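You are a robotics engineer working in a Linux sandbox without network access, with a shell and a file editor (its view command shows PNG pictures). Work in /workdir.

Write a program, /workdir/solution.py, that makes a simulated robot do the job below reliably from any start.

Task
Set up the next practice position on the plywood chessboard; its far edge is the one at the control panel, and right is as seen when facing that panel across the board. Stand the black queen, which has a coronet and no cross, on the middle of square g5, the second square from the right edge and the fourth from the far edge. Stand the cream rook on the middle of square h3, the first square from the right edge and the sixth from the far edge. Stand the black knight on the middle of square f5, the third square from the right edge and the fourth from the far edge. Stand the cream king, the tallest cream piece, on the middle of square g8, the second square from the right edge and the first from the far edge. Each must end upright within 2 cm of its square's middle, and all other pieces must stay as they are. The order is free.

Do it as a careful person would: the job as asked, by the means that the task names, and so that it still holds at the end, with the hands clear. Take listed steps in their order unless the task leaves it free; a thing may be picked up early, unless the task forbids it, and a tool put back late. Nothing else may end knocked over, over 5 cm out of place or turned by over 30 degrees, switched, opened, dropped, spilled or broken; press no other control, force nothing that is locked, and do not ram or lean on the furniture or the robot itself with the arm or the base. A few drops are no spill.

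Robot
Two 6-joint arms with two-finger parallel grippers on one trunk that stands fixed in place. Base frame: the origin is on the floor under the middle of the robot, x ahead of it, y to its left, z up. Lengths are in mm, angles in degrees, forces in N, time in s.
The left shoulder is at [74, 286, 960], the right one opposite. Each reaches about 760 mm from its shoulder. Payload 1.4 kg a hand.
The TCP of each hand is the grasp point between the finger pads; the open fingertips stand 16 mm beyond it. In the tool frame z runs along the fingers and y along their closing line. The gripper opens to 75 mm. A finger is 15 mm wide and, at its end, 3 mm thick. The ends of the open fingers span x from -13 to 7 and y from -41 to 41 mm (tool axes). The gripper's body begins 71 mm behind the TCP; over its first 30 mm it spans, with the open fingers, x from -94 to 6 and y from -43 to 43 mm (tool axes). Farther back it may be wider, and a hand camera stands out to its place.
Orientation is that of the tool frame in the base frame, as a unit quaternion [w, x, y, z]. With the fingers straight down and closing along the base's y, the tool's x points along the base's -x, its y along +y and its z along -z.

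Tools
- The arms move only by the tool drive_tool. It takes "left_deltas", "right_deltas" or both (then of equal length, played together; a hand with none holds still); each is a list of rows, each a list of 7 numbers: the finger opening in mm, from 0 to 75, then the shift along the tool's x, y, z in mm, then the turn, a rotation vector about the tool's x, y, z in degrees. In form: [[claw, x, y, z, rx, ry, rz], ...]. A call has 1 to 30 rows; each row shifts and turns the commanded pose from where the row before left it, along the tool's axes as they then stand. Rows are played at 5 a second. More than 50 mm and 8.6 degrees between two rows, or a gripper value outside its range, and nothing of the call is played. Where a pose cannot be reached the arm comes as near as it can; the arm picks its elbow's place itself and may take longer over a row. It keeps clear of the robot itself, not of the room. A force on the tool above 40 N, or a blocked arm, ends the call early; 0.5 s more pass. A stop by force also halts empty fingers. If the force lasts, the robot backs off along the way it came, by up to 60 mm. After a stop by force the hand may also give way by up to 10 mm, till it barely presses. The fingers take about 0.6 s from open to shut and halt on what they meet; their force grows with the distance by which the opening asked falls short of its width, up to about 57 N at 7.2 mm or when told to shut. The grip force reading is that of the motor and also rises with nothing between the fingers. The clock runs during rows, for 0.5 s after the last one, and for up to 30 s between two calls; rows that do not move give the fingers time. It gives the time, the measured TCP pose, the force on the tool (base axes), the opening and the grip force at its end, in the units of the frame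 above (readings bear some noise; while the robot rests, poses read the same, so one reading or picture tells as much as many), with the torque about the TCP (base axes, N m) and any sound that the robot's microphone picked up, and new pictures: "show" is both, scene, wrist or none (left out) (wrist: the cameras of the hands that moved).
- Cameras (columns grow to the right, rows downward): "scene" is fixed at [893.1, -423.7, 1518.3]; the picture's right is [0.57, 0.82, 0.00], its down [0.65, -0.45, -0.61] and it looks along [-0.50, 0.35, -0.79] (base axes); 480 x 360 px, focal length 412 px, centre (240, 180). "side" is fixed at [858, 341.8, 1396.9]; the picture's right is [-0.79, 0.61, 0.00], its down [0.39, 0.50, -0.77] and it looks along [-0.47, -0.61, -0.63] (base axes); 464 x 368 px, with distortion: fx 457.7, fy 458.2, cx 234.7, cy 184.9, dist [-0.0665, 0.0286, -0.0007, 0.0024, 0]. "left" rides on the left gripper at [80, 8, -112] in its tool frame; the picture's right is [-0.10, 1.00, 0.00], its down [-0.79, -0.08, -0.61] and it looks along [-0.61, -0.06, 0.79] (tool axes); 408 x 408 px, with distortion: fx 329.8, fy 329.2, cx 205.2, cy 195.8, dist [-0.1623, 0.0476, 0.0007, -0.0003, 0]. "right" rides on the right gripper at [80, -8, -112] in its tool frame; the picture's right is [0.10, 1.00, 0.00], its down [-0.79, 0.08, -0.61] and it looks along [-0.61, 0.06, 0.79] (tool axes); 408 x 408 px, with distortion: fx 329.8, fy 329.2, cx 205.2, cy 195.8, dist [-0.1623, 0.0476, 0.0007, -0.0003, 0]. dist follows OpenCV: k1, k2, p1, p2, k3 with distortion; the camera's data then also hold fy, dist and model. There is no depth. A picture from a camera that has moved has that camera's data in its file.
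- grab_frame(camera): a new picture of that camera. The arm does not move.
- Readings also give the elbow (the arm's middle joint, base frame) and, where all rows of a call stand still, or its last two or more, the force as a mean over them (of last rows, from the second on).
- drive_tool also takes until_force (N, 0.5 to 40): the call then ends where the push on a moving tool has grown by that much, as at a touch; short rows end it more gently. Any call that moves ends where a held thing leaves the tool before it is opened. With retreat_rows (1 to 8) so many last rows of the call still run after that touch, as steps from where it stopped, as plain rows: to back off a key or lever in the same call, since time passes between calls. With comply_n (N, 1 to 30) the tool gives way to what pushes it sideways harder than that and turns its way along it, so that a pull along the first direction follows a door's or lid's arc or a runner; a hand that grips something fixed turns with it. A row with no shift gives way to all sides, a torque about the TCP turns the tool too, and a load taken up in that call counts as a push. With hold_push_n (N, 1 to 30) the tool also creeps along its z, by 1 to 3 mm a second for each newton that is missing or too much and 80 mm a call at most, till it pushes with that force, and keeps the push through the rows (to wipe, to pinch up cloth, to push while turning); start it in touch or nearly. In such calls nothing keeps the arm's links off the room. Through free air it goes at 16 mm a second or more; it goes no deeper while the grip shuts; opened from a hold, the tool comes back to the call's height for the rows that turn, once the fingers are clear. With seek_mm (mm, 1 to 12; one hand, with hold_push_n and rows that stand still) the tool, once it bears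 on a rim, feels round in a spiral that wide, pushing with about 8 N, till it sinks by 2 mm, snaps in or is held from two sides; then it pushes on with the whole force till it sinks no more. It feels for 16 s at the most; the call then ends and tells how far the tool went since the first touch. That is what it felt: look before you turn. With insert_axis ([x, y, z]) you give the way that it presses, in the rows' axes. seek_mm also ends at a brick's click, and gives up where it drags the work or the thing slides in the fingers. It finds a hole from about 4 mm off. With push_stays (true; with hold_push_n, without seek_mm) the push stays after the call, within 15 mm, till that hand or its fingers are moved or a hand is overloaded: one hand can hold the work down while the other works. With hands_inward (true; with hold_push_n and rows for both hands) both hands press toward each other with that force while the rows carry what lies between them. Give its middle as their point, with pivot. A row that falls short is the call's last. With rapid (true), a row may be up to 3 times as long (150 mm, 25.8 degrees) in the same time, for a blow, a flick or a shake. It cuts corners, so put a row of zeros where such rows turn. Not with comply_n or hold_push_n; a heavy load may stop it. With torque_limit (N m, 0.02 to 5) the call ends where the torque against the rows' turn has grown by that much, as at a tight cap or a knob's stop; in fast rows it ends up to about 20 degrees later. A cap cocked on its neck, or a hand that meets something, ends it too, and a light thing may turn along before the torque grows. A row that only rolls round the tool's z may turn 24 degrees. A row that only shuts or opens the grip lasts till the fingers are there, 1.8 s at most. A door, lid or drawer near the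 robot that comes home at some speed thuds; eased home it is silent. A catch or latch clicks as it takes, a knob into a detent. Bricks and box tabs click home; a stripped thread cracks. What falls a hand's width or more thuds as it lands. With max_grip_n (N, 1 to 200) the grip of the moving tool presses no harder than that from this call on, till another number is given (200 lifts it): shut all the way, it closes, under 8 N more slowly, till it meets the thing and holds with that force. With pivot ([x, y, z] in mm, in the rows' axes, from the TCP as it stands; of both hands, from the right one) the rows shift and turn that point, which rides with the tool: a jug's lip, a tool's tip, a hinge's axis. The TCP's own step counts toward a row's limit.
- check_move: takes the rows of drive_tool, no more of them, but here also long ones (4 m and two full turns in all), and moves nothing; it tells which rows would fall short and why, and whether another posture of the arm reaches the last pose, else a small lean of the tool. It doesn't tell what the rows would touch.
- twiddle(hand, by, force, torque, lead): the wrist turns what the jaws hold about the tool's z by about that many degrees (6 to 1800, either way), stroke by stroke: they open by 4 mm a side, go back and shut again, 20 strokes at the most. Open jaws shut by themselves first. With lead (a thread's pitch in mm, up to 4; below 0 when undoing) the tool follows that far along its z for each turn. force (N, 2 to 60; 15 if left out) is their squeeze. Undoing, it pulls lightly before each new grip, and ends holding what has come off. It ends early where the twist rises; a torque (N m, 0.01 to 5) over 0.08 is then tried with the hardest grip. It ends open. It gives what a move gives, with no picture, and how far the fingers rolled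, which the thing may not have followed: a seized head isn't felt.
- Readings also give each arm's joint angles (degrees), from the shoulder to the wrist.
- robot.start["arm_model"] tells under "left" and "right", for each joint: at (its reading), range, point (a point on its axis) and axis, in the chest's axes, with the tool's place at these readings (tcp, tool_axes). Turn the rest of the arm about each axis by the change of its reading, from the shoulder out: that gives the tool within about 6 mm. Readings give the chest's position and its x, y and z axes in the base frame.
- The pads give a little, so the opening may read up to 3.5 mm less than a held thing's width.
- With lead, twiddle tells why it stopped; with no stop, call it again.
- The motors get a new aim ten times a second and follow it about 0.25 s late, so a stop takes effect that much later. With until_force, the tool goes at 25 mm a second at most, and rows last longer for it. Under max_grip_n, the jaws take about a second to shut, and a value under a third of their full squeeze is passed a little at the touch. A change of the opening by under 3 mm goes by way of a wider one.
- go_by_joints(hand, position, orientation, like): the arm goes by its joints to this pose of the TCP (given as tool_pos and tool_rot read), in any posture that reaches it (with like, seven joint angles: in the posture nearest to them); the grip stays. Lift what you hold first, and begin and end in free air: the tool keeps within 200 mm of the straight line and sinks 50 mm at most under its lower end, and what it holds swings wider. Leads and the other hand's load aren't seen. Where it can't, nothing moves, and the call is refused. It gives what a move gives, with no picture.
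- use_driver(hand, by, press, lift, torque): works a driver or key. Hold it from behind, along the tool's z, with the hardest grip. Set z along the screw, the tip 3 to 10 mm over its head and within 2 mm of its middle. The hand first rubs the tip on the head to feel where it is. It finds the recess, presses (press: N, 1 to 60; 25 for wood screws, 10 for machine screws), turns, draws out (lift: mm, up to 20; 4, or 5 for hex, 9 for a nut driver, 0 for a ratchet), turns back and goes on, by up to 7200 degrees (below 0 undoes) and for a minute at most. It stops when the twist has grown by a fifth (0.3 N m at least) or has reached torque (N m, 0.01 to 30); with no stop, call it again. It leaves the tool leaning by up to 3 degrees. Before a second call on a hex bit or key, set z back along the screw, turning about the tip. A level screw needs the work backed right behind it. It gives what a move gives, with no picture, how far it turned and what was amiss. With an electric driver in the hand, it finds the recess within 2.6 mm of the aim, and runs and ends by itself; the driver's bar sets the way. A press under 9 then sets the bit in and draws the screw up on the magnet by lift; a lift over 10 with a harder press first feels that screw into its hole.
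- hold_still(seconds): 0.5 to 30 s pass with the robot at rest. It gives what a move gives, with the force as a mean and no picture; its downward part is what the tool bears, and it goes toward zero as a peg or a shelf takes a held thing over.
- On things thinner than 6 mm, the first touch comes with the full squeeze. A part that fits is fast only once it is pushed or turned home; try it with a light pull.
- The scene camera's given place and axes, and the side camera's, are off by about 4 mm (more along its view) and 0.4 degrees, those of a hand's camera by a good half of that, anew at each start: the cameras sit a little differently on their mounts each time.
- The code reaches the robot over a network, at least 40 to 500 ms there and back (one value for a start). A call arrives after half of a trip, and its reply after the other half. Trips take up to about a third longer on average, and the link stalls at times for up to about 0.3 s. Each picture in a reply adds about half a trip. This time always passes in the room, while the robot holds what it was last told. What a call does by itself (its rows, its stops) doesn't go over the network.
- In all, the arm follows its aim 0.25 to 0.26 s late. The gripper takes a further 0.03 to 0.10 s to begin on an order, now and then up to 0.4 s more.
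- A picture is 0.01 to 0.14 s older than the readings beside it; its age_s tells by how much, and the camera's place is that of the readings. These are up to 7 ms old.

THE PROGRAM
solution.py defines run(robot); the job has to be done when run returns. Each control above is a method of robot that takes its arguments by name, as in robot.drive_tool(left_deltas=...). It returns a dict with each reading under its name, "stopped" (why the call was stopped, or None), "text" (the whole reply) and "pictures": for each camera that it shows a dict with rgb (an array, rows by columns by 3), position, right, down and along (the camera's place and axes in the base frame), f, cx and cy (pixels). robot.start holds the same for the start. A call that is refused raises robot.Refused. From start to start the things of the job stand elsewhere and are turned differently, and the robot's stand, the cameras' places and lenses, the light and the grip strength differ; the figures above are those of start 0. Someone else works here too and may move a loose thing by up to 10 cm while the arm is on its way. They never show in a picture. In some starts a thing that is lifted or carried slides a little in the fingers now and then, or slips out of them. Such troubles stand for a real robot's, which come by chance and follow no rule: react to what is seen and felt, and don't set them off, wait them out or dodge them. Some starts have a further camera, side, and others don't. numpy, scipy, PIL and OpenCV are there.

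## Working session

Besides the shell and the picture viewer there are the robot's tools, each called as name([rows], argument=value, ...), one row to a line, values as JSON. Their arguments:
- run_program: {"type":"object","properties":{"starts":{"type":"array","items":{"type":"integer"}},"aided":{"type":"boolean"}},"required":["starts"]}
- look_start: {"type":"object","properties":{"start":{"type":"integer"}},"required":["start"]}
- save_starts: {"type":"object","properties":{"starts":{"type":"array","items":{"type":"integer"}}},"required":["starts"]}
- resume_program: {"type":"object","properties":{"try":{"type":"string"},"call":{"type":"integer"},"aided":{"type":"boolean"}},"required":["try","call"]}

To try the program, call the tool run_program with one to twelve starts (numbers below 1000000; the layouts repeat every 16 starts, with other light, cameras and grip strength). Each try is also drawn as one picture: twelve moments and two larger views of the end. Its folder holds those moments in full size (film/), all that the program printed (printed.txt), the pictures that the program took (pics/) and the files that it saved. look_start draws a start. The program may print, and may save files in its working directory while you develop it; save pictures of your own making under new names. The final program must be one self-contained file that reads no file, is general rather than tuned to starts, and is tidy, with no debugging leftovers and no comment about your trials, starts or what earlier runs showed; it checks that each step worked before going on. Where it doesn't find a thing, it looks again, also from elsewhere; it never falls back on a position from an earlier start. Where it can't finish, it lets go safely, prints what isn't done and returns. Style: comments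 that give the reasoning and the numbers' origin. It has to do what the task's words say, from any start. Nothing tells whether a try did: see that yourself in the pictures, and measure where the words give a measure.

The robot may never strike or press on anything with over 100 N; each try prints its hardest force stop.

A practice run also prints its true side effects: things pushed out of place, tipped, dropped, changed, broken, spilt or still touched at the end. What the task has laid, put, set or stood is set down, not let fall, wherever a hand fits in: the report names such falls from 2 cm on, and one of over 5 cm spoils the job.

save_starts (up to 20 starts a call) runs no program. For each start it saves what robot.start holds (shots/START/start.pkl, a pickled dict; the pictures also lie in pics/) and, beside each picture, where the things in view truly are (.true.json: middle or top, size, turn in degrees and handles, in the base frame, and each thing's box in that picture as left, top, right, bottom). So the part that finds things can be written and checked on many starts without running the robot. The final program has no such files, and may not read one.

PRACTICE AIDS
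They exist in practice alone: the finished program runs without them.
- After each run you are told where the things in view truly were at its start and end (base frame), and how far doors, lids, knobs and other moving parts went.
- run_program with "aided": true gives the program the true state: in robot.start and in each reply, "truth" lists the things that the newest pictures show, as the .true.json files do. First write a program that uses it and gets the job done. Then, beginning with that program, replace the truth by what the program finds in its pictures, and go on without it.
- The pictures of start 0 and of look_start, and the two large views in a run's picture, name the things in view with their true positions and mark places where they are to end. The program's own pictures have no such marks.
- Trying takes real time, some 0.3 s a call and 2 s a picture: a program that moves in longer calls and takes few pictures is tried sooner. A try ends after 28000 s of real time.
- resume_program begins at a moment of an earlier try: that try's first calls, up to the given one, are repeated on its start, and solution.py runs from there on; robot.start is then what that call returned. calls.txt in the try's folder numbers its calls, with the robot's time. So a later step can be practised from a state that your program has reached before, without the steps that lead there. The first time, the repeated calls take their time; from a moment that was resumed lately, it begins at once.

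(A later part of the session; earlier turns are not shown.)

```bash
cd /workdir && ls && ls parts dev && cat dev/build.py && cat dev/rec.py && cat parts/10_head.py
```

```text
dev
parts
pics
runs
shots
solution.py
start0
v
dev:
build.py
cam.py
exp1.py
explore_base.py
holes.py
kin.py
mont.py
rec.py
reg0.py
sol.py
t1.py
t10.py
t11.py
t12.py
t2.py
t3.py
t4.py
t5.py
t6.py
t7.py
t8.py
t9.py
view.py

parts:
10_head.py
20_pieces.py
30_hand.py
40_plan.py
50_work.py
import glob,sys
src=''.join(open(f).read().rstrip('\n')+'\n\n\n' for f in sorted(glob.glob('/workdir/parts/*.py'))).rstrip('\n')+'\n'
open('/workdir/dev/sol.py','w').write(src)
if len(sys.argv)>1:
    extra=''.join('\n\n'+open(f).read() for f in sys.argv[1:] if f!='final')
    open('/workdir/solution.py','w').write(src+extra)
import pickle, time, traceback
np.set_printoptions(precision=1, suppress=True, linewidth=200)
LOG = []; TRACE = []; STATE = {}
def tr(*a):
    TRACE.append('%6.1f ' % STATE.get('t', 0) + ' '.join(str(x) for x in a))
def true_of(piece):
    T = STATE.get('truth') or []
    name = ('white ' if piece.colour == 'cream' else 'black ') + piece.kind
    t = [t for t in T if t['name'] == name]
    if not t or 'o' not in STATE: return ''
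    t = min(t, key=lambda t: np.linalg.norm(np.array(t['centre']) - STATE['o'] - piece.middle))
    return 'TRUE %s z%s tilt %s yaw %s' % ((np.array(t['centre']) - STATE['o'])[:2], t['foot_top_z'][0] - STATE['o'][2], t['tilt'], t['yaw'])
def note(what, **k):
    if what == 'locate':
        tr('locate %.0f' % k['score'], np.degrees(k['twist'][:3]), k['twist'][3:])
    elif what == 'play':
        a = k['arm']; tr('  play ->', a.pose.p, 'aim-read', a.aim.p - a.read.p, 'lead', a.lead, 'w', a.width, 'gf', a.reply[a.hand + '_grip_force'], 'F', a.reply[a.hand + '_ft_force'], a.reply['stopped'] or '', a.reply.get('sound') or '')
    elif what == 'view':
        v = k['view']; w = k['work']
        LOG.append(dict(t=STATE.get('t'), rgb=v.camera.rgb, cam={n: getattr(v.camera, n) for n in ('focal', 'centre', 'dist')}, pose=(v.camera.pose.p, v.camera.pose.R), valid=np.packbits(v.valid), truth=STATE.get('truth'), width=w.arm.width,
                        mount=(w.arm.mount.p, w.arm.mount.R), pieces=[(p.colour, p.kind, p.pose.p, p.pose.R) for p in w.pieces]))
        tr('view #%d' % (len(LOG) - 1))
    elif what == 'map':
        w = k['work']; tr('map', len(w.pieces), 'views', len(w.views))
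        for job in JOBS:
            for p in w.pieces:
                if (p.colour, p.kind) == job[:2]: tr('    ', p, p.pose.p, '%.0f' % np.degrees(turn_vector(p.pose.R))[2], support(p, w.others(p), w.views), true_of(p))
    elif what in ('confirm', 'held'):
        tr(what, k['piece'], k['piece'].pose.p, 'shift', k['found'].pose.p - k['piece'].pose.p, k['before'], k['after'], true_of(k['piece']))
    elif what == 'plan':
        pl = k['plan']; g = pl.grasp
        tr('PLAN', pl.piece, pl.piece.pose.p, 'cost %.1f' % pl.cost, *(['tilt', g.tilt, 'h', g.pose.p[2], 'yaw', g.yaw, '->', pl.stand.yaw, 'open', g.opening, 'clear %.0f %.0f' % (g.clearance, pl.stand.clearance), 'n', len(pl.path), 'lift %.0f' % (max(q.p[2] for q in pl.path) - g.pose.p[2])] if g else []))
    else:
        tr(what, *['%s=%s' % (n, v) for n, v in k.items() if n != 'work'])
class Spy:
    def __init__(s, robot): s.r = robot; s.start = robot.start; s.see(robot.start)
    def see(s, o):
        STATE['t'] = o.get('t', 0)
        if o.get('truth'):
            STATE['truth'] = o['truth']
            g = [t for t in o['truth'] if t['name'] == 'square g five']
            if g and 'o' not in STATE: STATE['o'] = np.array(g[0]['top']) + (135, 27, 0)
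        return o
    def __getattr__(s, n): return lambda **k: s.see(getattr(s.r, n)(**k))
_run = run
def run(robot):
    t0 = time.process_time()
    try: _run(Spy(robot))
    except Exception:
        tr(traceback.format_exc()); print(traceback.format_exc()[-600:])
    tr('cpu', time.process_time() - t0)
    open('trace.txt', 'w').write('\n'.join(TRACE) + '\n')
    pickle.dump((STATE.get('o'), LOG), open('log.pkl', 'wb'))
"""Move four chess pieces to their squares on the plywood board.

The joint readings miss the true hand by millimetres and degrees, so everything
is measured against the board: its drilled holes fix the pose of each picture,
and the pieces are found by fitting their outlines to several such pictures.

Unless stated otherwise, lengths are mm and poses are in the board frame: origin
in the middle of the playing surface, x from the right edge (file h) to the left
edge, y from the far edge (rank 8, at the control panel) to the near edge, z up.
"""
import collections
import copy
import functools
import itertools

import cv2
import numpy as np
from scipy import ndimage, sparse
from scipy.linalg import block_diag
from scipy.sparse.csgraph import dijkstra
from scipy.spatial import cKDTree
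from scipy.spatial.transform import Rotation

# Colour, kind, name of the square, its count from the right and the far edge.
JOBS = [("black", "queen", "g5", 2, 4), ("black", "knight", "f5", 3, 4),
        ("cream", "rook", "h3", 1, 6), ("cream", "king", "g8", 2, 1)]

# The board's own build, measured in pictures of it: 8 x 8 squares on a sheet
# that lies on a wider deck, three holes along the file in every square, and
# screws and holes round the deck's rim.
SQUARE, HOLE_STEP = 54.0, 19.7
HALF_FIELD, HALF_DECK, DECK_Z, TABLE_Z = 4 * SQUARE, 290.0, -6.0, -41.0
MIDDLES = (np.arange(8) - 3.5) * SQUARE
MARKS = np.array(
    [(x, y + d, 0.0) for x in MIDDLES for y in MIDDLES for d in (-HOLE_STEP, 0, HOLE_STEP)]
    + [(x, y, DECK_Z) for x in (-280, 280) for y in (-280, -140, 0, 140, 280)]
    + [(x, y, DECK_Z) for x in (-140, 140) for y in (-280, 280)])
# Lowest and highest corners of the control panel and of the rail under it.
PANEL, RAIL = np.array([[(-195, -385, -41), (195, -312, 255)], [(-345, -360, -41), (345, -320, 20)]], float)

UP = np.array([0.0, 0.0, 1.0])


class Trouble(Exception):
    """A step did not work out; the message says what was seen or felt."""


# ---------------------------------------------------------------- geometry

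def turn(rotation_vector):
    return cv2.Rodrigues(np.asarray(rotation_vector, float))[0]


def turn_vector(matrix):
    return Rotation.from_matrix(matrix).as_rotvec()


def about_z(degrees):
    return turn(UP * np.radians(degrees))


def cross_matrix(v):
    return np.array([[0, -v[2], v[1]], [v[2], 0, -v[0]], [-v[1], v[0], 0]])


def box_corners(low, high):
    return np.array(list(itertools.product(*zip(low, high))), float)


class Pose:
    """A place `p` and the axes `R` (as columns) of one frame in another."""

    def __init__(self, p, R=None):
        self.p = np.array(p, float)
        self.R = np.eye(3) if R is None else np.array(R, float)

    def __matmul__(self, other):
        return Pose(self.apply(other.p), self.R @ other.R)

    def apply(self, points):
        return points @ self.R.T + self.p

    def inverse(self):
        return Pose(-self.p @ self.R, self.R.T)

    def shifted(self, shift):
        return Pose(self.p + shift, self.R)

    def nudged(self, twist):
        """Turned about its own origin by twist[:3] (rad), shifted by twist[3:]."""
        return Pose(self.p + twist[3:], turn(twist[:3]) @ self.R)

    def twist_to(self, other):
        return np.r_[turn_vector(other.R @ self.R.T), other.p - self.p]

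    def line_to(self, other, mm, degrees=6.0):
        """Poses on the straight way to another one, at most so far apart."""
        twist = self.twist_to(other)
        count = int(max(np.linalg.norm(twist[3:]) / mm, np.degrees(np.linalg.norm(twist[:3])) / degrees)) + 1
        return [self.nudged(twist * (i + 1) / count) for i in range(count)]


def lever(arm):
    """Turns a rigid body's twist at one point into its twist `arm` farther on."""
    matrix = np.eye(6)
    matrix[3:, :3] = -cross_matrix(arm)
    return matrix


def spread(degrees, mm):
    """Covariance of a twist with these standard deviations (scalars or per axis)."""
    return np.diag(np.r_[np.radians(degrees) * np.ones(3), mm * np.ones(3)] ** 2)


# ---------------------------------------------------------------- cameras

class Camera:
    """One picture with its lens and pose."""

    def __init__(self, picture):
        self.rgb = np.asarray(picture["rgb"])
        self.shape = self.rgb.shape[:2]
        # The given axes are rounded; take the nearest true rotation.
        u, _, vt = np.linalg.svd(np.array([picture[k] for k in ("right", "down", "along")], float).T)
        self.pose = Pose(picture["position"], u @ vt)
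        self.focal = np.array([picture["f"], picture.get("fy", picture["f"])], float)
        self.centre = np.array([picture["cx"], picture["cy"]], float)
        self.dist = np.array(picture.get("dist", np.zeros(5)), float)

    def at(self, pose):
        moved = copy.copy(self)
        moved.pose = pose
        return moved

    def local(self, points):
        return (points - self.pose.p) @ self.pose.R

    def pixels(self, local):
        """Pixels of points in camera axes. The lens formula holds only near the
        field of view, so points far outside are drawn in to 56 degrees."""
        depth = np.maximum(local[..., 2], np.hypot(local[..., 0], local[..., 1]) / 1.5 + 1e-6)
        x, y = local[..., 0] / depth, local[..., 1] / depth
        k1, k2, p1, p2, k3 = self.dist
        r2 = x * x + y * y
        gain = 1 + r2 * (k1 + r2 * (k2 + r2 * k3))
        return np.stack([x * gain + 2 * p1 * x * y + p2 * (r2 + 2 * x * x),
                         y * gain + p1 * (r2 + 2 * y * y) + 2 * p2 * x * y], -1) * self.focal + self.centre

    def project(self, points):
        return self.pixels(self.local(points))

    def inside(self, uv):
        return (uv >= 0).all(-1) & (uv[..., 0] <= self.shape[1] - 1) & (uv[..., 1] <= self.shape[0] - 1)

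    def ground(self, uv, height):
        """Where the rays of pixels (..., 2) meet a level plane; far away if they do not."""
        lens = np.array([[self.focal[0], 0, self.centre[0]], [0, self.focal[1], self.centre[1]], [0, 0, 1]])
        rays = cv2.undistortPoints(np.array(uv, float).reshape(-1, 1, 2), lens, self.dist)[:, 0]
        rays = np.c_[rays, np.ones(len(rays))] @ self.pose.R.T
        length = (height - self.pose.p[2]) / np.minimum(rays[:, 2], -1e-4)
        return (self.pose.p[:2] + rays[:, :2] * length[:, None]).reshape(uv.shape)

    def covered_by(self, solids, margin):
        """Mask of the pixels within `margin` pixels of some convex point sets."""
        mask = np.zeros(self.shape, np.uint8)
        for points in solids:
            local = self.local(points)
            if (local[:, 2] > 0).any():
                cv2.fillConvexPoly(mask, cv2.convexHull(np.rint(self.pixels(local)).astype(np.int32)), 1)
        return cv2.dilate(mask, np.ones((2 * margin + 1,) * 2, np.uint8)) > 0


def sample(image, uv):
    """Bilinear values of an image at pixels (..., 2); zero outside."""
    return ndimage.map_coordinates(image, [uv[..., 1], uv[..., 0]], order=1, prefilter=False)


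def brightness(rgb):
    """Mean of red and green, in which plywood is brightest against the rest."""
    return rgb[..., :2].astype(np.float32).mean(2)


def yellowness(rgb):
    """Log of red over blue: it follows the material and hardly the shading."""
    smooth = cv2.GaussianBlur(rgb.astype(np.float32), (0, 0), 0.7) + 3
    return np.log(smooth[..., 0] / smooth[..., 2])


def find_spots(rgb):
    """Small dark spots on a light ground, as rows of (column, row, weight)."""
    grey = brightness(rgb)
    contrast = np.zeros_like(grey)
    # A 3 mm hole is 1 to 10 pixels wide; it must be darker than all of a ring round it.
    for radius, blur in ((2, 0.6), (3, 0.8), (5, 1.0), (8, 1.3)):
        smooth = cv2.GaussianBlur(grey, (0, 0), blur)
        ring = cv2.circle(np.zeros((2 * radius + 1,) * 2, np.uint8), (radius, radius), radius, 1, 1)
        around = cv2.erode(smooth, ring, borderType=cv2.BORDER_REPLICATE)
        contrast = np.maximum(contrast, (around - smooth) / (around + 10))
    smooth = cv2.GaussianBlur(grey, (0, 0), 0.7)
    ground = cv2.morphologyEx(smooth, cv2.MORPH_CLOSE, np.ones((11, 11), np.uint8))
    peaks = ((contrast > 0.04) & (smooth <= cv2.erode(smooth, np.ones((5, 5), np.uint8)))
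             & (ground > 0.35 * np.percentile(smooth, 92)))
    padded = np.pad(smooth, 6, mode="edge")
    offsets = np.mgrid[-6:7, -6:7][::-1]
    spots = []
    for v, u in np.argwhere(peaks[3:-3, 3:-3]) + 3:
        # Centre of the part that is darker than 60 % of the way up to the ring.
        patch, c = padded[v:v + 13, u:u + 13], contrast[v, u]
        level = patch[6, 6] + 0.6 * c * (patch[6, 6] + 10) / (1 - c)
        labels = cv2.connectedComponents((patch < level).astype(np.uint8), connectivity=4)[1]
        mass = (labels == labels[6, 6]) * (level - patch)
        spots.append([*((u, v) + (offsets * mass).sum((1, 2)) / mass.sum()), min(c / 0.2, 1.0)])
    return np.array(spots).reshape(-1, 3)


def fit_marks(camera, spots, twist, prior):
    """Pull a camera pose onto the spots nearest to the board's marks.

    Returns a score (about the number of marks hit, less the surprise under the
    prior information matrix), the twist and the information the marks gave."""
    score, gained = 0.0, np.zeros((6, 6))
    for gate in (5, 3, 2, 1.5, 1.2, 1.2):  # pixels, narrowing as the fit settles
        moved = camera.at(camera.pose.nudged(twist))
        uv = moved.project(MARKS)
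        seen = np.flatnonzero(moved.inside(uv))
        if len(seen) < 3 or len(spots) < 3:
            return -np.inf, twist, gained
        miss, nearest = cKDTree(spots[:, :2]).query(uv[seen])
        close = miss < 1.5 * gate
        seen, miss, found = seen[close], miss[close], spots[nearest[close]]
        slope = np.stack([(camera.at(moved.pose.nudged(step)).project(MARKS[seen]) - uv[seen]) / step.sum()
                          for step in np.diag([1e-4] * 3 + [1e-2] * 3)], -1)
        weight = np.sqrt(found[:, 2] / (1 + (2 * miss / gate) ** 2)) / (0.35 * gate)
        rows = (slope * weight[:, None, None]).reshape(-1, 6)
        errors = ((found[:, :2] - uv[seen]) * weight[:, None]).ravel()
        gained = rows.T @ rows
        twist = twist + np.linalg.solve(gained + prior, rows.T @ errors - prior @ twist)
        score = (found[:, 2] * np.exp(-miss ** 2)).sum()
    return score - 0.25 * twist @ prior @ twist, twist, gained


def register(camera, covariance, tries):
    """Find the camera's true pose near its given one, from the board's holes.

    The holes nearly repeat every 18 mm, so many poses drawn from `covariance`
    are rated first and the best are fitted. Returns as fit_marks does."""
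    spots = find_spots(camera.rgb)
    heat = np.zeros(camera.shape, np.float32)
    heat[tuple(np.rint(spots[:, 1::-1]).astype(int).clip(0, np.array(camera.shape) - 1).T)] = spots[:, 2]
    heat = cv2.GaussianBlur(heat, (0, 0), 2.0) - cv2.GaussianBlur(heat, (0, 0), 7.0)
    local = camera.local(MARKS)
    marks = MARKS[np.hypot(local[:, 0], local[:, 1]) < 1.2 * local[:, 2]] - camera.pose.p

    def rate(twists):
        axes = Rotation.from_rotvec(twists[:, :3]).as_matrix() @ camera.pose.R
        return np.concatenate([
            sample(heat, camera.pixels((marks - twists[i:i + 2000, None, 3:]) @ axes[i:i + 2000])).sum(1)
            for i in range(0, len(twists), 2000)])

    random, root = np.random.default_rng(0), np.linalg.cholesky(covariance)
    twists = 1.2 * random.standard_normal((tries, 6)) @ root.T
    twists = twists[np.argsort(-rate(twists))[:tries // 80]]
    for scale in (0.25, 0.08):
        near = twists[:, None] + scale * random.standard_normal((len(twists), 24, 6)) @ root.T
        near[:, 0] = twists
        rating = rate(near.reshape(-1, 6)).reshape(len(twists), -1)
        twists = near[np.arange(len(near)), rating.argmax(1)][np.argsort(-rating.max(1))]
    prior = np.linalg.inv(covariance)
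    return max((fit_marks(camera, spots, twist, prior) for twist in [np.zeros(6), *twists[:tries // 600 + 3]]),
               key=lambda fit: fit[0])


def find_board(camera):
    """The board's pose in the base frame as one camera sees it, and the fit's score.

    The rows of holes run along the files, which leaves a half turn open. The
    goal squares lie at the right edge and the arms reach only the nearer half
    of the board, so the right edge is the one that faces the robot."""
    spots = find_spots(camera.rgb)
    if len(spots) < 20:
        return -np.inf, None
    # At the true height and heading the spots, dropped onto the plane, repeat
    # every square across the files and every third of a square along them.
    yaws, periods = np.arange(-89.5, 90, 0.5), np.array([SQUARE, SQUARE / 3])
    axes = np.array([about_z(yaw)[:2, :2] for yaw in yaws])
    guesses = []
    for height in np.arange(600, 950, 4.0):
        plan = camera.ground(spots[:, :2], height) @ axes
        waves = (spots[:, 2:] * np.exp(2j * np.pi * plan / periods)).sum(1)
        k = np.abs(waves).prod(1).argmax()
        guesses.append((np.abs(waves[k]).prod(), height, yaws[k], np.angle(waves[k]) / (2 * np.pi) * periods))
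    fits = []
    for _, height, yaw, phase in sorted(guesses, key=lambda guess: -guess[0])[:3]:
        # Which row is which: a mark in view counts for a place if it is hit and
        # a little against it if not. The board's middle lies between two files
        # and between two holes.
        steps = np.mgrid[4:24, -45:45].reshape(2, -1).T + 0.5
        middles = np.c_[phase + steps * periods, np.full(len(steps), height)] @ about_z(yaw).T
        uv = camera.project(middles[:, None] + MARKS @ about_z(yaw).T)
        miss, nearest = cKDTree(spots[:, :2]).query(uv, distance_upper_bound=4)
        hits = np.r_[spots[:, 2], 0][nearest] ** 0.5 * np.exp(-(miss / 2) ** 2)
        rating = ((hits - 0.15) * camera.inside(uv) * np.where(MARKS[:, 2] < 0, 3, 1)).sum(1)
        board = Pose(middles[rating.argmax()], about_z(yaw))
        seen = camera.at(board.inverse() @ camera.pose)
        # What is still open: a few mm of the board, and the camera's mounting.
        score, twist, _ = register(seen, lever(seen.pose.p) @ spread(0.5, 6) @ lever(seen.pose.p).T, 3000)
        board = camera.pose @ seen.pose.nudged(twist).inverse()
        # The board is level; any slope found is the camera's own error.
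        fits.append((score, Pose(board.p, about_z(np.degrees(turn_vector(board.R)[2])))))
    return max(fits, key=lambda fit: fit[0])
```

```bash
cd /workdir && cat parts/20_pieces.py
```

```text
# ---------------------------------------------------------------- pieces

# The set's turned outlines as (height, radius), measured in close pictures.
PROFILES = {
    "pawn": [(0, 12.5), (5, 12.5), (8, 9.5), (12, 7.5), (16, 4.6), (24, 3.2), (25, 7.2), (27, 7.2),
             (29, 3.6), (33, 6), (37, 6.9), (41, 5.5), (44, 1.5)],
    "rook": [(0, 14), (6, 14), (9, 11), (12, 10.5), (14, 8.5), (36, 7), (38, 8.7), (53, 9.7)],
    "knight": [(0, 14.5), (6, 14.5), (10, 11.5)],
    "bishop": [(0, 14), (7, 14), (10, 10), (13, 9.5), (16, 7), (22, 4.8), (33, 3.5), (35, 9.5), (37, 9.5),
               (39, 5), (43, 6.5), (48, 7), (53, 5.5), (60, 2), (63, 3.1), (66, 1.5)],
    "queen": [(0, 16), (7, 16), (11, 11.5), (14, 11), (19, 7.5), (26, 5.2), (43, 4), (45, 10.5), (47, 10.5),
              (52, 5.3), (58, 5.6), (67, 9), (69, 8.5), (71, 2.5), (76, 2)],
    "king": [(0, 16.5), (8, 16.5), (12, 12), (15, 11.5), (21, 7.5), (29, 5.3), (47, 4.3), (49, 11), (51, 11),
             (56, 5.6), (62, 6), (70, 8.7), (72, 8), (75, 2.5), (79, 3.5), (83, 3.5), (86, 2)],
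}
# The knight's flat neck and head, facing +x: (height, back, front, half thickness).
HORSE = [(9, -10, 11, 8.5), (18, -14, 13, 8), (24, -13, 11, 7.5), (32, -14, 5, 5.5), (35, -13, 17, 5),
         (42, -12, 16, 4.5), (50, -8, 7, 5), (59, -1, 3, 4)]


def build_slabs(kind):
    """A piece as a stack of convex slabs, each given by points on its rim."""
    angles = np.linspace(0, 2 * np.pi, 16, endpoint=False)
    rings = [np.c_[r * np.cos(angles), r * np.sin(angles), np.full(16, z)] for z, r in PROFILES[kind]]
    slabs = [np.r_[low, high] for low, high in zip(rings, rings[1:])]
    if kind == "knight":
        rings = [np.tile([(x, y, z) for x in (back, front) for y in (-half, half)], (4, 1))
                 for z, back, front, half in HORSE]
        slabs += [np.r_[low, high] for low, high in zip(rings, rings[1:])]
    return np.array(slabs, float)


SLABS = {kind: build_slabs(kind) for kind in PROFILES}


class Piece:
    """A chessman; its pose has its origin in the middle of its foot."""

    def __init__(self, colour, kind, pose):
        self.colour, self.kind, self.pose = colour, kind, pose
        self.height = SLABS[kind][..., 2].max()
        self.radius = PROFILES[kind][0][1]
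        self.middle = pose.apply(UP * self.height / 2)
        self.upright = pose.R[2, 2] > 0.94
        self.outlines = {}

    def __str__(self):
        return f"{self.colour} {self.kind}"

    def at(self, pose):
        return Piece(self.colour, self.kind, pose)

    def points(self):
        return self.pose.apply(SLABS[self.kind])

    def outline(self, view):
        """(corner, coverage of the pixels from there on) in a view, or None."""
        if view.number not in self.outlines:
            self.outlines[view.number] = draw_outline(view.camera, self.points())
        return self.outlines[view.number]


def draw_outline(camera, slabs):
    local = camera.local(slabs)
    if local[..., 2].min() < 25:
        return None
    uv = camera.pixels(local)
    low, high = np.floor(uv.min((0, 1))).astype(int) - 1, np.ceil(uv.max((0, 1))).astype(int) + 2
    if (high < 0).any() or (low >= camera.shape[::-1]).any():
        return None
    # Drawn three times as fine and averaged, for edges finer than a pixel.
    fine = np.zeros(tuple(3 * (high - low)[::-1]), np.uint8)
    for slab in np.rint(((uv - low) * 3 + 1) * 16).astype(np.int32):
        cv2.fillConvexPoly(fine, cv2.convexHull(slab), 255, shift=4)
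    return low, cv2.resize(fine, tuple(high - low), interpolation=cv2.INTER_AREA).astype(np.float32) / 255


def overlap(corner_a, shape_a, corner_b, shape_b):
    """Slices into two image patches for the part they share, or None."""
    left, top = max(corner_a[0], corner_b[0]), max(corner_a[1], corner_b[1])
    right = min(corner_a[0] + shape_a[1], corner_b[0] + shape_b[1])
    bottom = min(corner_a[1] + shape_a[0], corner_b[1] + shape_b[0])
    if left >= right or top >= bottom:
        return None
    return [np.s_[top - c[1]:bottom - c[1], left - c[0]:right - c[0]] for c in (corner_a, corner_b)]


def soft_step(value, middle, width):
    return np.clip(0.5 + (value - middle) / width, 0, 1).astype(np.float32)


class View:
    """A picture with its true pose, and for each pixel how much more it looks
    like a black or a cream piece than like bare wood (-1 to 1).

    Only pixels with the deck behind them count: against the dark table a black
    piece does not show. `hidden` marks what the robot or the panel covers."""

    numbers = itertools.count()

    def __init__(self, camera, hidden):
        self.camera, self.number = camera, next(View.numbers)
        ground = camera.ground(np.dstack(np.mgrid[:camera.shape[0], :camera.shape[1]][::-1]), DECK_Z)
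        self.valid = (np.abs(ground).max(-1) < HALF_DECK - 6) & ~hidden
        self.evidence = {colour: np.zeros(camera.shape, np.float32) for colour in ("black", "cream")}
        if self.valid.sum() < 2000:
            self.valid[:] = False
            return
        # The median takes out the holes. Light and tint drift over the board, so
        # bare wood is described by smooth fits that disregard what stands out.
        grey = np.log(cv2.medianBlur(brightness(camera.rgb), 3) + 3)
        yellow = cv2.medianBlur(yellowness(camera.rgb), 3)
        x, y = (ground / HALF_DECK).clip(-1, 1).transpose(2, 0, 1)
        terms = np.dstack([np.ones_like(x), x, y, x * x, x * y, y * y])
        bare = self.valid & (grey > np.percentile(grey[self.valid], 80) - 0.6)
        shade = grey - smooth_fit(terms, grey, bare, 0.12)
        bare = self.valid & (shade > -0.45)
        on_field = (np.abs(ground).max(-1) < HALF_FIELD)
        tint = yellow - smooth_fit(np.dstack([terms, on_field]), yellow, bare, 0.025)
        # Black pieces have about a quarter of the wood's brightness, shadows over half.
        black = soft_step(-shade, 0.72, 0.4)
        cream = soft_step(tint, 0.08, 0.1) * (1 - black)
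        wood = 1 - black - cream
        self.evidence = {"black": (black - wood) * self.valid, "cream": (cream - wood) * self.valid}

    def distance(self, piece):
        return np.linalg.norm(piece.middle - self.camera.pose.p)

    def pixel_worth(self, piece):
        """Square mm of a piece per pixel, counted less in coarse pictures."""
        size = self.distance(piece) / self.camera.focal[0]
        return size ** 2 * min(1.0, 0.8 / size)

    def gain(self, piece, others, corner, shape):
        """For a patch of pixels: how much better each is explained if `piece`
        covers it, and whether it could be seen there, given the other pieces."""
        own, behind, free = (np.zeros(shape, np.float32) for _ in range(3))
        shared = overlap(corner, shape, (0, 0), self.camera.shape)
        if shared is None:
            return own, free
        own[shared[0]], free[shared[0]] = self.evidence[piece.colour][shared[1]], self.valid[shared[1]]
        near = [(other, other.outline(self)) for other in others]
        near = [(self.distance(other), other, overlap(corner, shape, drawn[0], drawn[1].shape), drawn[1])
                for other, drawn in near if drawn and overlap(corner, shape, drawn[0], drawn[1].shape)]
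        depth = self.distance(piece)
        for distance, other, (here, there), cover in sorted(near, key=lambda item: -item[0]):
            if distance < depth:
                free[here] *= 1 - cover[there]
            else:
                theirs = np.zeros(shape, np.float32)
                theirs[shared[0]] = self.evidence[other.colour][shared[1]]
                behind[here] += cover[there] * (theirs[here] - behind[here])
        return (own - behind) * free, free

    def support(self, piece, others):
        """(gain, visible area) of a piece in this view, in square mm."""
        drawn = piece.outline(self)
        if drawn is None:
            return np.zeros(2)
        maps = self.gain(piece, others, drawn[0], drawn[1].shape)
        return np.array([(m * drawn[1]).sum() for m in maps]) * self.pixel_worth(piece)


def smooth_fit(terms, values, use, scale):
    """Robust least-squares fit of an image by some terms, over the pixels `use`."""
    rows, target = terms[use][::7], values[use][::7]
    weight, ridge = np.ones(len(rows)), 1e-4 * len(rows) * np.diag([0.0] + [1.0] * (rows.shape[1] - 1))
    for _ in range(8):
        factors = np.linalg.solve((rows.T * weight) @ rows + ridge, (rows.T * weight) @ target)
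        weight = 1 / (1 + ((target - rows @ factors) / scale) ** 2)
    return terms @ factors


def support(piece, others, views):
    return sum(view.support(piece, others) for view in views)


def slide_to_fit(piece, others, views, reach, axes=np.eye(3)[:2]):
    """Shift a piece by up to `reach` along `axes` to where it explains most.

    Over a few mm an outline only shifts in the picture, so one correlation for
    each view rates all the places. Returns the gain and the shifted piece."""
    steps = np.linspace(-reach, reach, 21)
    shifts = np.array(list(itertools.product(steps, repeat=len(axes)))) @ axes
    total = -1e-3 * (shifts ** 2).sum(1)
    for view in views:
        drawn = piece.outline(view)
        if drawn is not None:
            centre = piece.pose.apply(UP * piece.height / 3)
            moves = view.camera.project(centre + shifts) - view.camera.project(centre)
            margin = min(int(np.abs(moves).max()) + 2, 60)
            gain, _ = view.gain(piece, others, drawn[0] - margin, tuple(np.add(drawn[1].shape, 2 * margin)))
            rating = cv2.matchTemplate(gain, drawn[1], cv2.TM_CCORR)
            total = total + sample(rating, moves + margin) * view.pixel_worth(piece)
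    return total.max(), piece.at(piece.pose.shifted(shifts[total.argmax()]))


def refine(piece, others, views, identify):
    """Best place for an upright piece and, with `identify`, its best kind."""
    headings = range(0, 360, 30)
    trials = [piece]
    if identify:
        trials = [Piece(piece.colour, kind, Pose(piece.pose.p, about_z(heading)))
                  for kind in PROFILES for heading in (headings if kind == "knight" else [0])]
        trials = sorted(trials, key=lambda trial: -support(trial, others, views)[0])[:4]
    piece = max((slide_to_fit(trial, others, views, 7) for trial in trials), key=lambda fit: fit[0])[1]
    if piece.kind == "knight":
        piece = max((piece.at(piece.pose.nudged(np.radians([0, 0, by, 0, 0, 0]))) for by in (0, -8, 8, -16, 16)),
                    key=lambda trial: support(trial, others, views)[0])
    return slide_to_fit(piece, others, views, 2.5)[1]


def unexplained(pieces, views):
    """Places where several views show a piece's colour that no known piece
    accounts for, as (strength, colour, place), the strongest first."""
    cell = 3.0
    plan = np.dstack(np.meshgrid(*[np.arange(-HALF_DECK + 10, HALF_DECK - 10, cell)] * 2, indexing="ij"))
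    column = np.array([np.dstack([plan, np.full(plan.shape[:2], z)]) for z in (3, 9, 17, 28)])
    totals, seen = {"black": 0.0, "cream": 0.0}, 0.0
    for view in views:
        free = view.valid.astype(np.float32)
        for drawn in filter(None, (piece.outline(view) for piece in pieces)):
            shared = overlap((0, 0), free.shape, drawn[0], drawn[1].shape)
            if shared:
                free[shared[0]] *= 1 - drawn[1][shared[1]]
        uv = view.camera.project(column)
        seen = seen + sample(free, uv).mean(0)
        for colour in totals:
            # Bare wood in one view outweighs the colour in another, which may belong to a neighbour.
            left = view.evidence[colour] * free
            totals[colour] = totals[colour] + sample(np.minimum(left, 2 * left), uv).mean(0)
    found = []
    for colour, total in totals.items():
        strength = ndimage.gaussian_filter(total / (seen + 1), 0.7)
        peaks = (strength == ndimage.maximum_filter(strength, 7)) & (strength > 0.15) & (seen > 1)
        found += [(s, colour, np.r_[xy, 0.0]) for s, xy in zip(strength[peaks], plan[peaks])]
    return sorted(found, key=lambda item: -item[0])


def is_real(piece, others, views):
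    """A piece must explain a good part of its outline, seen from two sides."""
    seen = np.array([view.support(piece, others) for view in views])
    gain, area = seen.sum(0)
    return gain > 0.22 * area and gain > 200 and (seen[:, 0] > 40).sum() >= 2


def crowded(piece, others):
    return any(other.upright and np.linalg.norm(piece.pose.p - other.pose.p) < piece.radius + other.radius - 4
               for other in others)


def map_pieces(known, views):
    """The pieces that explain the views, starting from those known before."""
    pieces = list(known)
    for _ in range(4):
        changed = False
        for _, colour, place in unexplained(pieces, views):
            piece = Piece(colour, "pawn", Pose(place))
            if not crowded(piece, pieces) and support(piece, pieces, views)[0] > 0:
                piece = refine(piece, pieces, views, True)
                if not crowded(piece, pieces) and is_real(piece, pieces, views):
                    pieces.append(piece)
                    changed = True
        for old in list(pieces):
            pieces.remove(old)
            gain, area = support(old, pieces, views)
            new = old if area < 300 else refine(old, pieces, views, changed or gain < 0.5 * area)
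            # What these views hardly show stays as it was known.
            if area < 300 or is_real(new, pieces, views):
                pieces.append(new)
            changed |= new not in pieces or new.kind != old.kind
        if not changed:
            break
    return pieces
```

```bash
cd /workdir && cat parts/30_hand.py
```

```text
# ---------------------------------------------------------------- the hand's shape

# Sections of a finger as (tool z, lowest tool x, thickness). The side that faces
# the camera is flat at x = 7; the rest was triangulated in the hand's pictures.
FINGER = [(16, -8, 3), (0, -13, 5), (-12, -20, 7), (-35, -40, 16), (-54, -65, 24), (-74, -94, 24)]
FINGER_FLAT = 7.0
WIDE_OPEN = 75.0


def hand_solids(width):
    """Fingers, gripper body and wrist in the tool frame, each as eight corners."""
    solids = []
    for side in (-1, 1):
        rings = [np.array([(x, side * y, z) for x in (low, FINGER_FLAT) for y in (width / 2, width / 2 + thick)])
                 for z, low, thick in FINGER]
        solids += [np.r_[a, b] for a, b in zip(rings, rings[1:])]
    rack = max(45.0, width / 2 + 24)
    return solids + [box_corners((-94, -rack, -101), (7, rack, -62)), box_corners((-78, -34, -135), (-10, 34, -101)),
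                     box_corners((-118, -40, -270), (-8, 40, -135))]


def camera_solids(mount):
    """The hand camera's 22 mm cube behind its lens, and its stalk to the wrist."""
    cube = mount.apply(box_corners((-11, -11, -22), (11, 11, 0)))
    section = box_corners((0, -4, -4), (0, 4, 4))[:4]
    return [cube, np.r_[section + cube.mean(0), section + (-10, mount.p[1], -125)]]


def skin(solids):
    """Points on the faces of eight-cornered solids, closer together on small ones."""
    points = []
    for solid in solids:
        corners = solid.reshape(2, 2, 2, 3)
        lengths = np.array([np.linalg.norm(np.diff(corners, axis=k), axis=-1).max() for k in range(3)])
        counts = np.ceil(lengths / np.clip(np.median(lengths) / 4, 5, 20)).astype(int) + 1
        shares = [np.c_[np.linspace(1, 0, n), np.linspace(0, 1, n)] for n in counts]
        outer = np.ones(counts, bool)
        outer[1:-1, 1:-1, 1:-1] = False
        points.append(np.einsum("ia,jb,kc,abcd->ijkd", *shares, corners)[outer])
    return np.concatenate(points)


def hand_pose(place, yaw, tilt):
    """Fingers tilted forward from straight down, toward the heading `yaw`, and
    closing along a level line. The camera then trails under the wrist."""
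    return Pose(place, about_z(yaw) @ turn([0, -np.radians(tilt), 0]) @ np.diag([-1.0, 1, -1]))


def tool_reading(reply, hand):
    return Pose(reply[f"{hand}_tool_pos"], Rotation.from_quat(np.roll(reply[f"{hand}_tool_rot"], -1)).as_matrix())


def robot_solids(reply):
    """Both hands and forearms in the base frame, as far as they can hide the board."""
    solids = []
    for hand in ("left", "right"):
        tool = tool_reading(reply, hand)
        solids += [tool.apply(solid) for solid in hand_solids(reply[f"{hand}_width"])]
        solids.append(tool.apply(box_corners((-10, -20, -135), (100, 20, -100))))
        joints = (tool.apply(np.array([-60.0, 0, -190])), np.array(reply[f"{hand}_elbow"]))
        solids.append(np.concatenate([box_corners(joint - 65, joint + 65) for joint in joints]))
    return solids


# ---------------------------------------------------------------- the arm

def stacked(poses):
    return np.array([pose.p for pose in poses]), np.array([pose.R for pose in poses])


class Kinematics:
    """One arm's given joint model in the board frame, for many poses at once."""

    def __init__(self, start, hand, from_base):
        model = start["arm_model"][hand]
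        chest = from_base @ Pose(start["chest position"], np.transpose(start["chest axes"]))
        lengths = np.linalg.norm(model["axis"], axis=1)
        self.joints = np.flatnonzero(lengths > 0.5)  # the list holds one dummy
        self.rest = np.array(model["at"])[self.joints]
        self.points = chest.apply(np.array(model["point"])[self.joints])
        self.axes = np.array(model["axis"])[self.joints] / lengths[self.joints, None] @ chest.R.T
        self.tool = chest @ Pose(model["tcp"], np.transpose(model["tool_axes"]))
        # Room for corrections: 5 degrees at every stop. The model's arm is straight
        # with the elbow at 14 degrees; 34 keeps 8 mm of reach in hand.
        self.low, self.high = (np.array(model["range"])[self.joints] + (5, -5)).T
        self.low[2] = 34.0

    def forward(self, angles):
        """Places, axes and Jacobians (twist per radian) for rows of joint angles."""
        R, shift = np.tile(np.eye(3), (len(angles), 1, 1)), np.zeros((len(angles), 3))
        points, axes = [], []
        for point, axis, by in zip(self.points, self.axes, np.radians(angles - self.rest).T):
            points.append(R @ point + shift)
            axes.append(R @ axis)
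            K = cross_matrix(axis)
            R = R @ (np.eye(3) + np.sin(by)[:, None, None] * K + (1 - np.cos(by))[:, None, None] * (K @ K))
            shift = points[-1] - R @ point
        place, points, axes = R @ self.tool.p + shift, np.stack(points, 2), np.stack(axes, 2)
        return place, R @ self.tool.R, np.concatenate([axes, np.cross(axes, place[..., None] - points, axis=1)], 1)

    def inverse(self, places, axes):
        """Joint angles for poses, and the degrees to spare (negative: out of reach)."""
        angles = np.tile(self.rest, (len(places), 1))
        weight = np.r_[[200.0] * 3, [1.0] * 3]  # a radian counts as 200 mm
        for _ in range(14):
            place, R, slope = self.forward(angles)
            miss = np.c_[np.cross(R, axes, axis=1).sum(2) / 2, places - place] * weight
            slope = slope * weight[:, None]
            across = slope.transpose(0, 2, 1)
            step = np.degrees(np.linalg.solve(across @ slope + 100 * np.eye(6), across @ miss[..., None]))[..., 0]
            angles = angles + step / np.maximum(1, np.abs(step).max(1, keepdims=True) / 20)
            angles = angles.clip(self.low - 15, self.high + 15)
        return angles, np.minimum(angles - self.low, self.high - angles).min(1) - np.linalg.norm(miss, axis=1)


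class HandError:
    """The twist from the hand as read to the true hand, learnt from pictures.

    A Gaussian process: linear terms for a hand that sits askew, joints that are
    off or sag, and a board that is off, plus a small term that is local to a posture."""

    def __init__(self, kinematics):
        self.kinematics = kinematics
        self.angles, self.terms = np.zeros((0, 6)), np.zeros((0, 20))
        self.twists, self.noise = np.zeros(0), np.zeros((0, 0))

    def linear_terms(self, angles):
        """Effect of each term at one standard deviation. The hand's figures follow
        from the stated 2 to 6 degrees, the board's from the fixed cameras' errors."""
        terms = []
        for place, R, slope in zip(*self.kinematics.forward(angles)):
            reach = np.linalg.norm((place - self.kinematics.points[0])[:2]) / 600
            terms.append(np.c_[np.kron(np.eye(2), R) @ spread(3.5, 4) ** 0.5, slope * np.radians(0.5),
                               slope[:, 1:3] * np.radians(0.5) * reach, lever(place) @ spread(0.6, 7) ** 0.5])
        return np.concatenate(terms)

    @staticmethod
    def local_term(a, b):
        return np.kron(np.exp(-(((a[:, None] - b) / 15) ** 2).sum(2) / 2), spread(0.25, 1.5))

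    def predict(self, angles):
        """Twists for rows of joint angles, and the covariance of the last."""
        terms = self.linear_terms(angles)
        known = self.terms @ self.terms.T + self.local_term(self.angles, self.angles) + self.noise
        shared = terms @ self.terms.T + self.local_term(angles, self.angles)
        share = np.linalg.solve(known, shared.T).T
        prior = terms[-6:] @ terms[-6:].T + self.local_term(angles[-1:], angles[-1:])
        return (share @ self.twists).reshape(-1, 6), prior - share[-6:] @ shared[-6:].T

    def learn(self, angles, twist, covariance):
        self.angles, self.terms = np.r_[self.angles, angles], np.r_[self.terms, self.linear_terms(angles)]
        self.twists, self.noise = np.r_[self.twists, twist], block_diag(self.noise, covariance + spread(0.12, 0.7))


class Arm:
    """Drives one hand to true poses in the board frame."""

    def __init__(self, robot, hand, board):
        self.robot, self.hand, self.from_base = robot, hand, board.inverse()
        self.kinematics = Kinematics(robot.start, hand, self.from_base)
        self.error = HandError(self.kinematics)
        self.mount = tool_reading(robot.start, hand).inverse() @ Camera(robot.start["pictures"][hand]).pose
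        self.take(robot.start)
        self.aim = self.read  # the pose last commanded, which the rows start from
        self.lead = np.zeros(3)  # how far friction needs the aim ahead of the hand
        self.opening = self.width
        self.skin = functools.cache(lambda opening: skin(hand_solids(opening) + camera_solids(self.mount)))

    def take(self, reply):
        self.reply, self.width = reply, reply[f"{self.hand}_width"]
        self.read = self.from_base @ tool_reading(reply, self.hand)
        self.angles = np.array([reply[f"{self.hand}_joint angles"]])[:, self.kinematics.joints]
        self.estimate()

    def estimate(self):
        self.pose = self.read.nudged(self.error.predict(self.angles)[0][0])

    def photograph(self):
        """A picture from the resting hand, at its true pose; the hand's error is learnt."""
        camera = Camera(self.robot.grab_frame(camera=self.hand)["pictures"][self.hand])
        self.read = self.from_base @ camera.pose @ self.mount.inverse()
        self.estimate()
        camera = camera.at(self.pose @ self.mount)
        to_camera = lever(camera.pose.p - self.pose.p)
        doubt = 2 * to_camera @ (self.error.predict(self.angles)[1] + spread(0.2, 1.2)) @ to_camera.T
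        score, twist, gained = register(camera, doubt, 30000 if np.trace(doubt[3:, 3:]) > 150 else 3000)
        self.sure = score > 7  # fewer holes than this can match by chance
        if self.sure:
            camera = camera.at(camera.pose.nudged(twist))
            self.pose = camera.pose @ self.mount.inverse()
            covariance = np.linalg.inv(to_camera.T @ (gained + np.linalg.inv(4 * doubt)) @ to_camera)
            self.error.learn(self.angles, self.read.twist_to(self.pose), covariance)
        note("locate", score=score, twist=twist, doubt=doubt)
        self.estimate()
        return camera

    def solve(self, places, axes):
        """Joint angles for true poses and the degrees to spare, given the present error."""
        return self.kinematics.inverse(places + self.read.p - self.pose.p, axes @ self.pose.R.T @ self.read.R)

    def spare(self, poses):
        return self.solve(*stacked(poses))[1] if poses else np.zeros(0)

    def follow(self, poses, **options):
        """Play true poses as rows. After a stop the robot drops its aim, so do we."""
        angles = self.solve(*stacked(poses))[0]
        aims = [pose.nudged(-twist).shifted(self.lead) for pose, twist in zip(poses, self.error.predict(angles)[0])]
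        self.play(self.aim.line_to(aims[0], 40, 8) + aims[1:], **options)

    def play(self, aims, **options):
        rows = []
        for aim in aims:
            step, self.aim = self.aim.inverse() @ aim, aim
            rows.append([float(v) for v in (self.opening, *step.p, *np.degrees(turn_vector(step.R)))])
        for i in range(0, len(rows), 30):
            self.take(self.robot.drive_tool(**{f"{self.hand}_deltas": rows[i:i + 30]}, **options))
            note("play", arm=self)
            if self.reply["stopped"] or "out of reach" in self.reply["text"]:
                self.aim, self.lead = self.read, np.zeros(3)
                raise Trouble(f"the move was cut short: {self.reply['stopped'] or 'out of reach'}")

    def correct(self, miss):
        """Friction holds the hand up to 12 mm off; more lead would only press on something."""
        self.lead = np.clip(self.lead + miss, -15, 18)

    def settle(self, target, tolerance):
        """Push the aim on until the hand has arrived. Returns what is still missing."""
        for _ in range(7):
            miss = target.p - self.pose.p
            if np.linalg.norm(miss) < tolerance:
                break
            self.correct(0.8 * miss)
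            self.follow([target])
        return target.p - self.pose.p

    def grip(self, opening, **options):
        self.opening = opening
        self.play([self.aim] * 3, **options)
```

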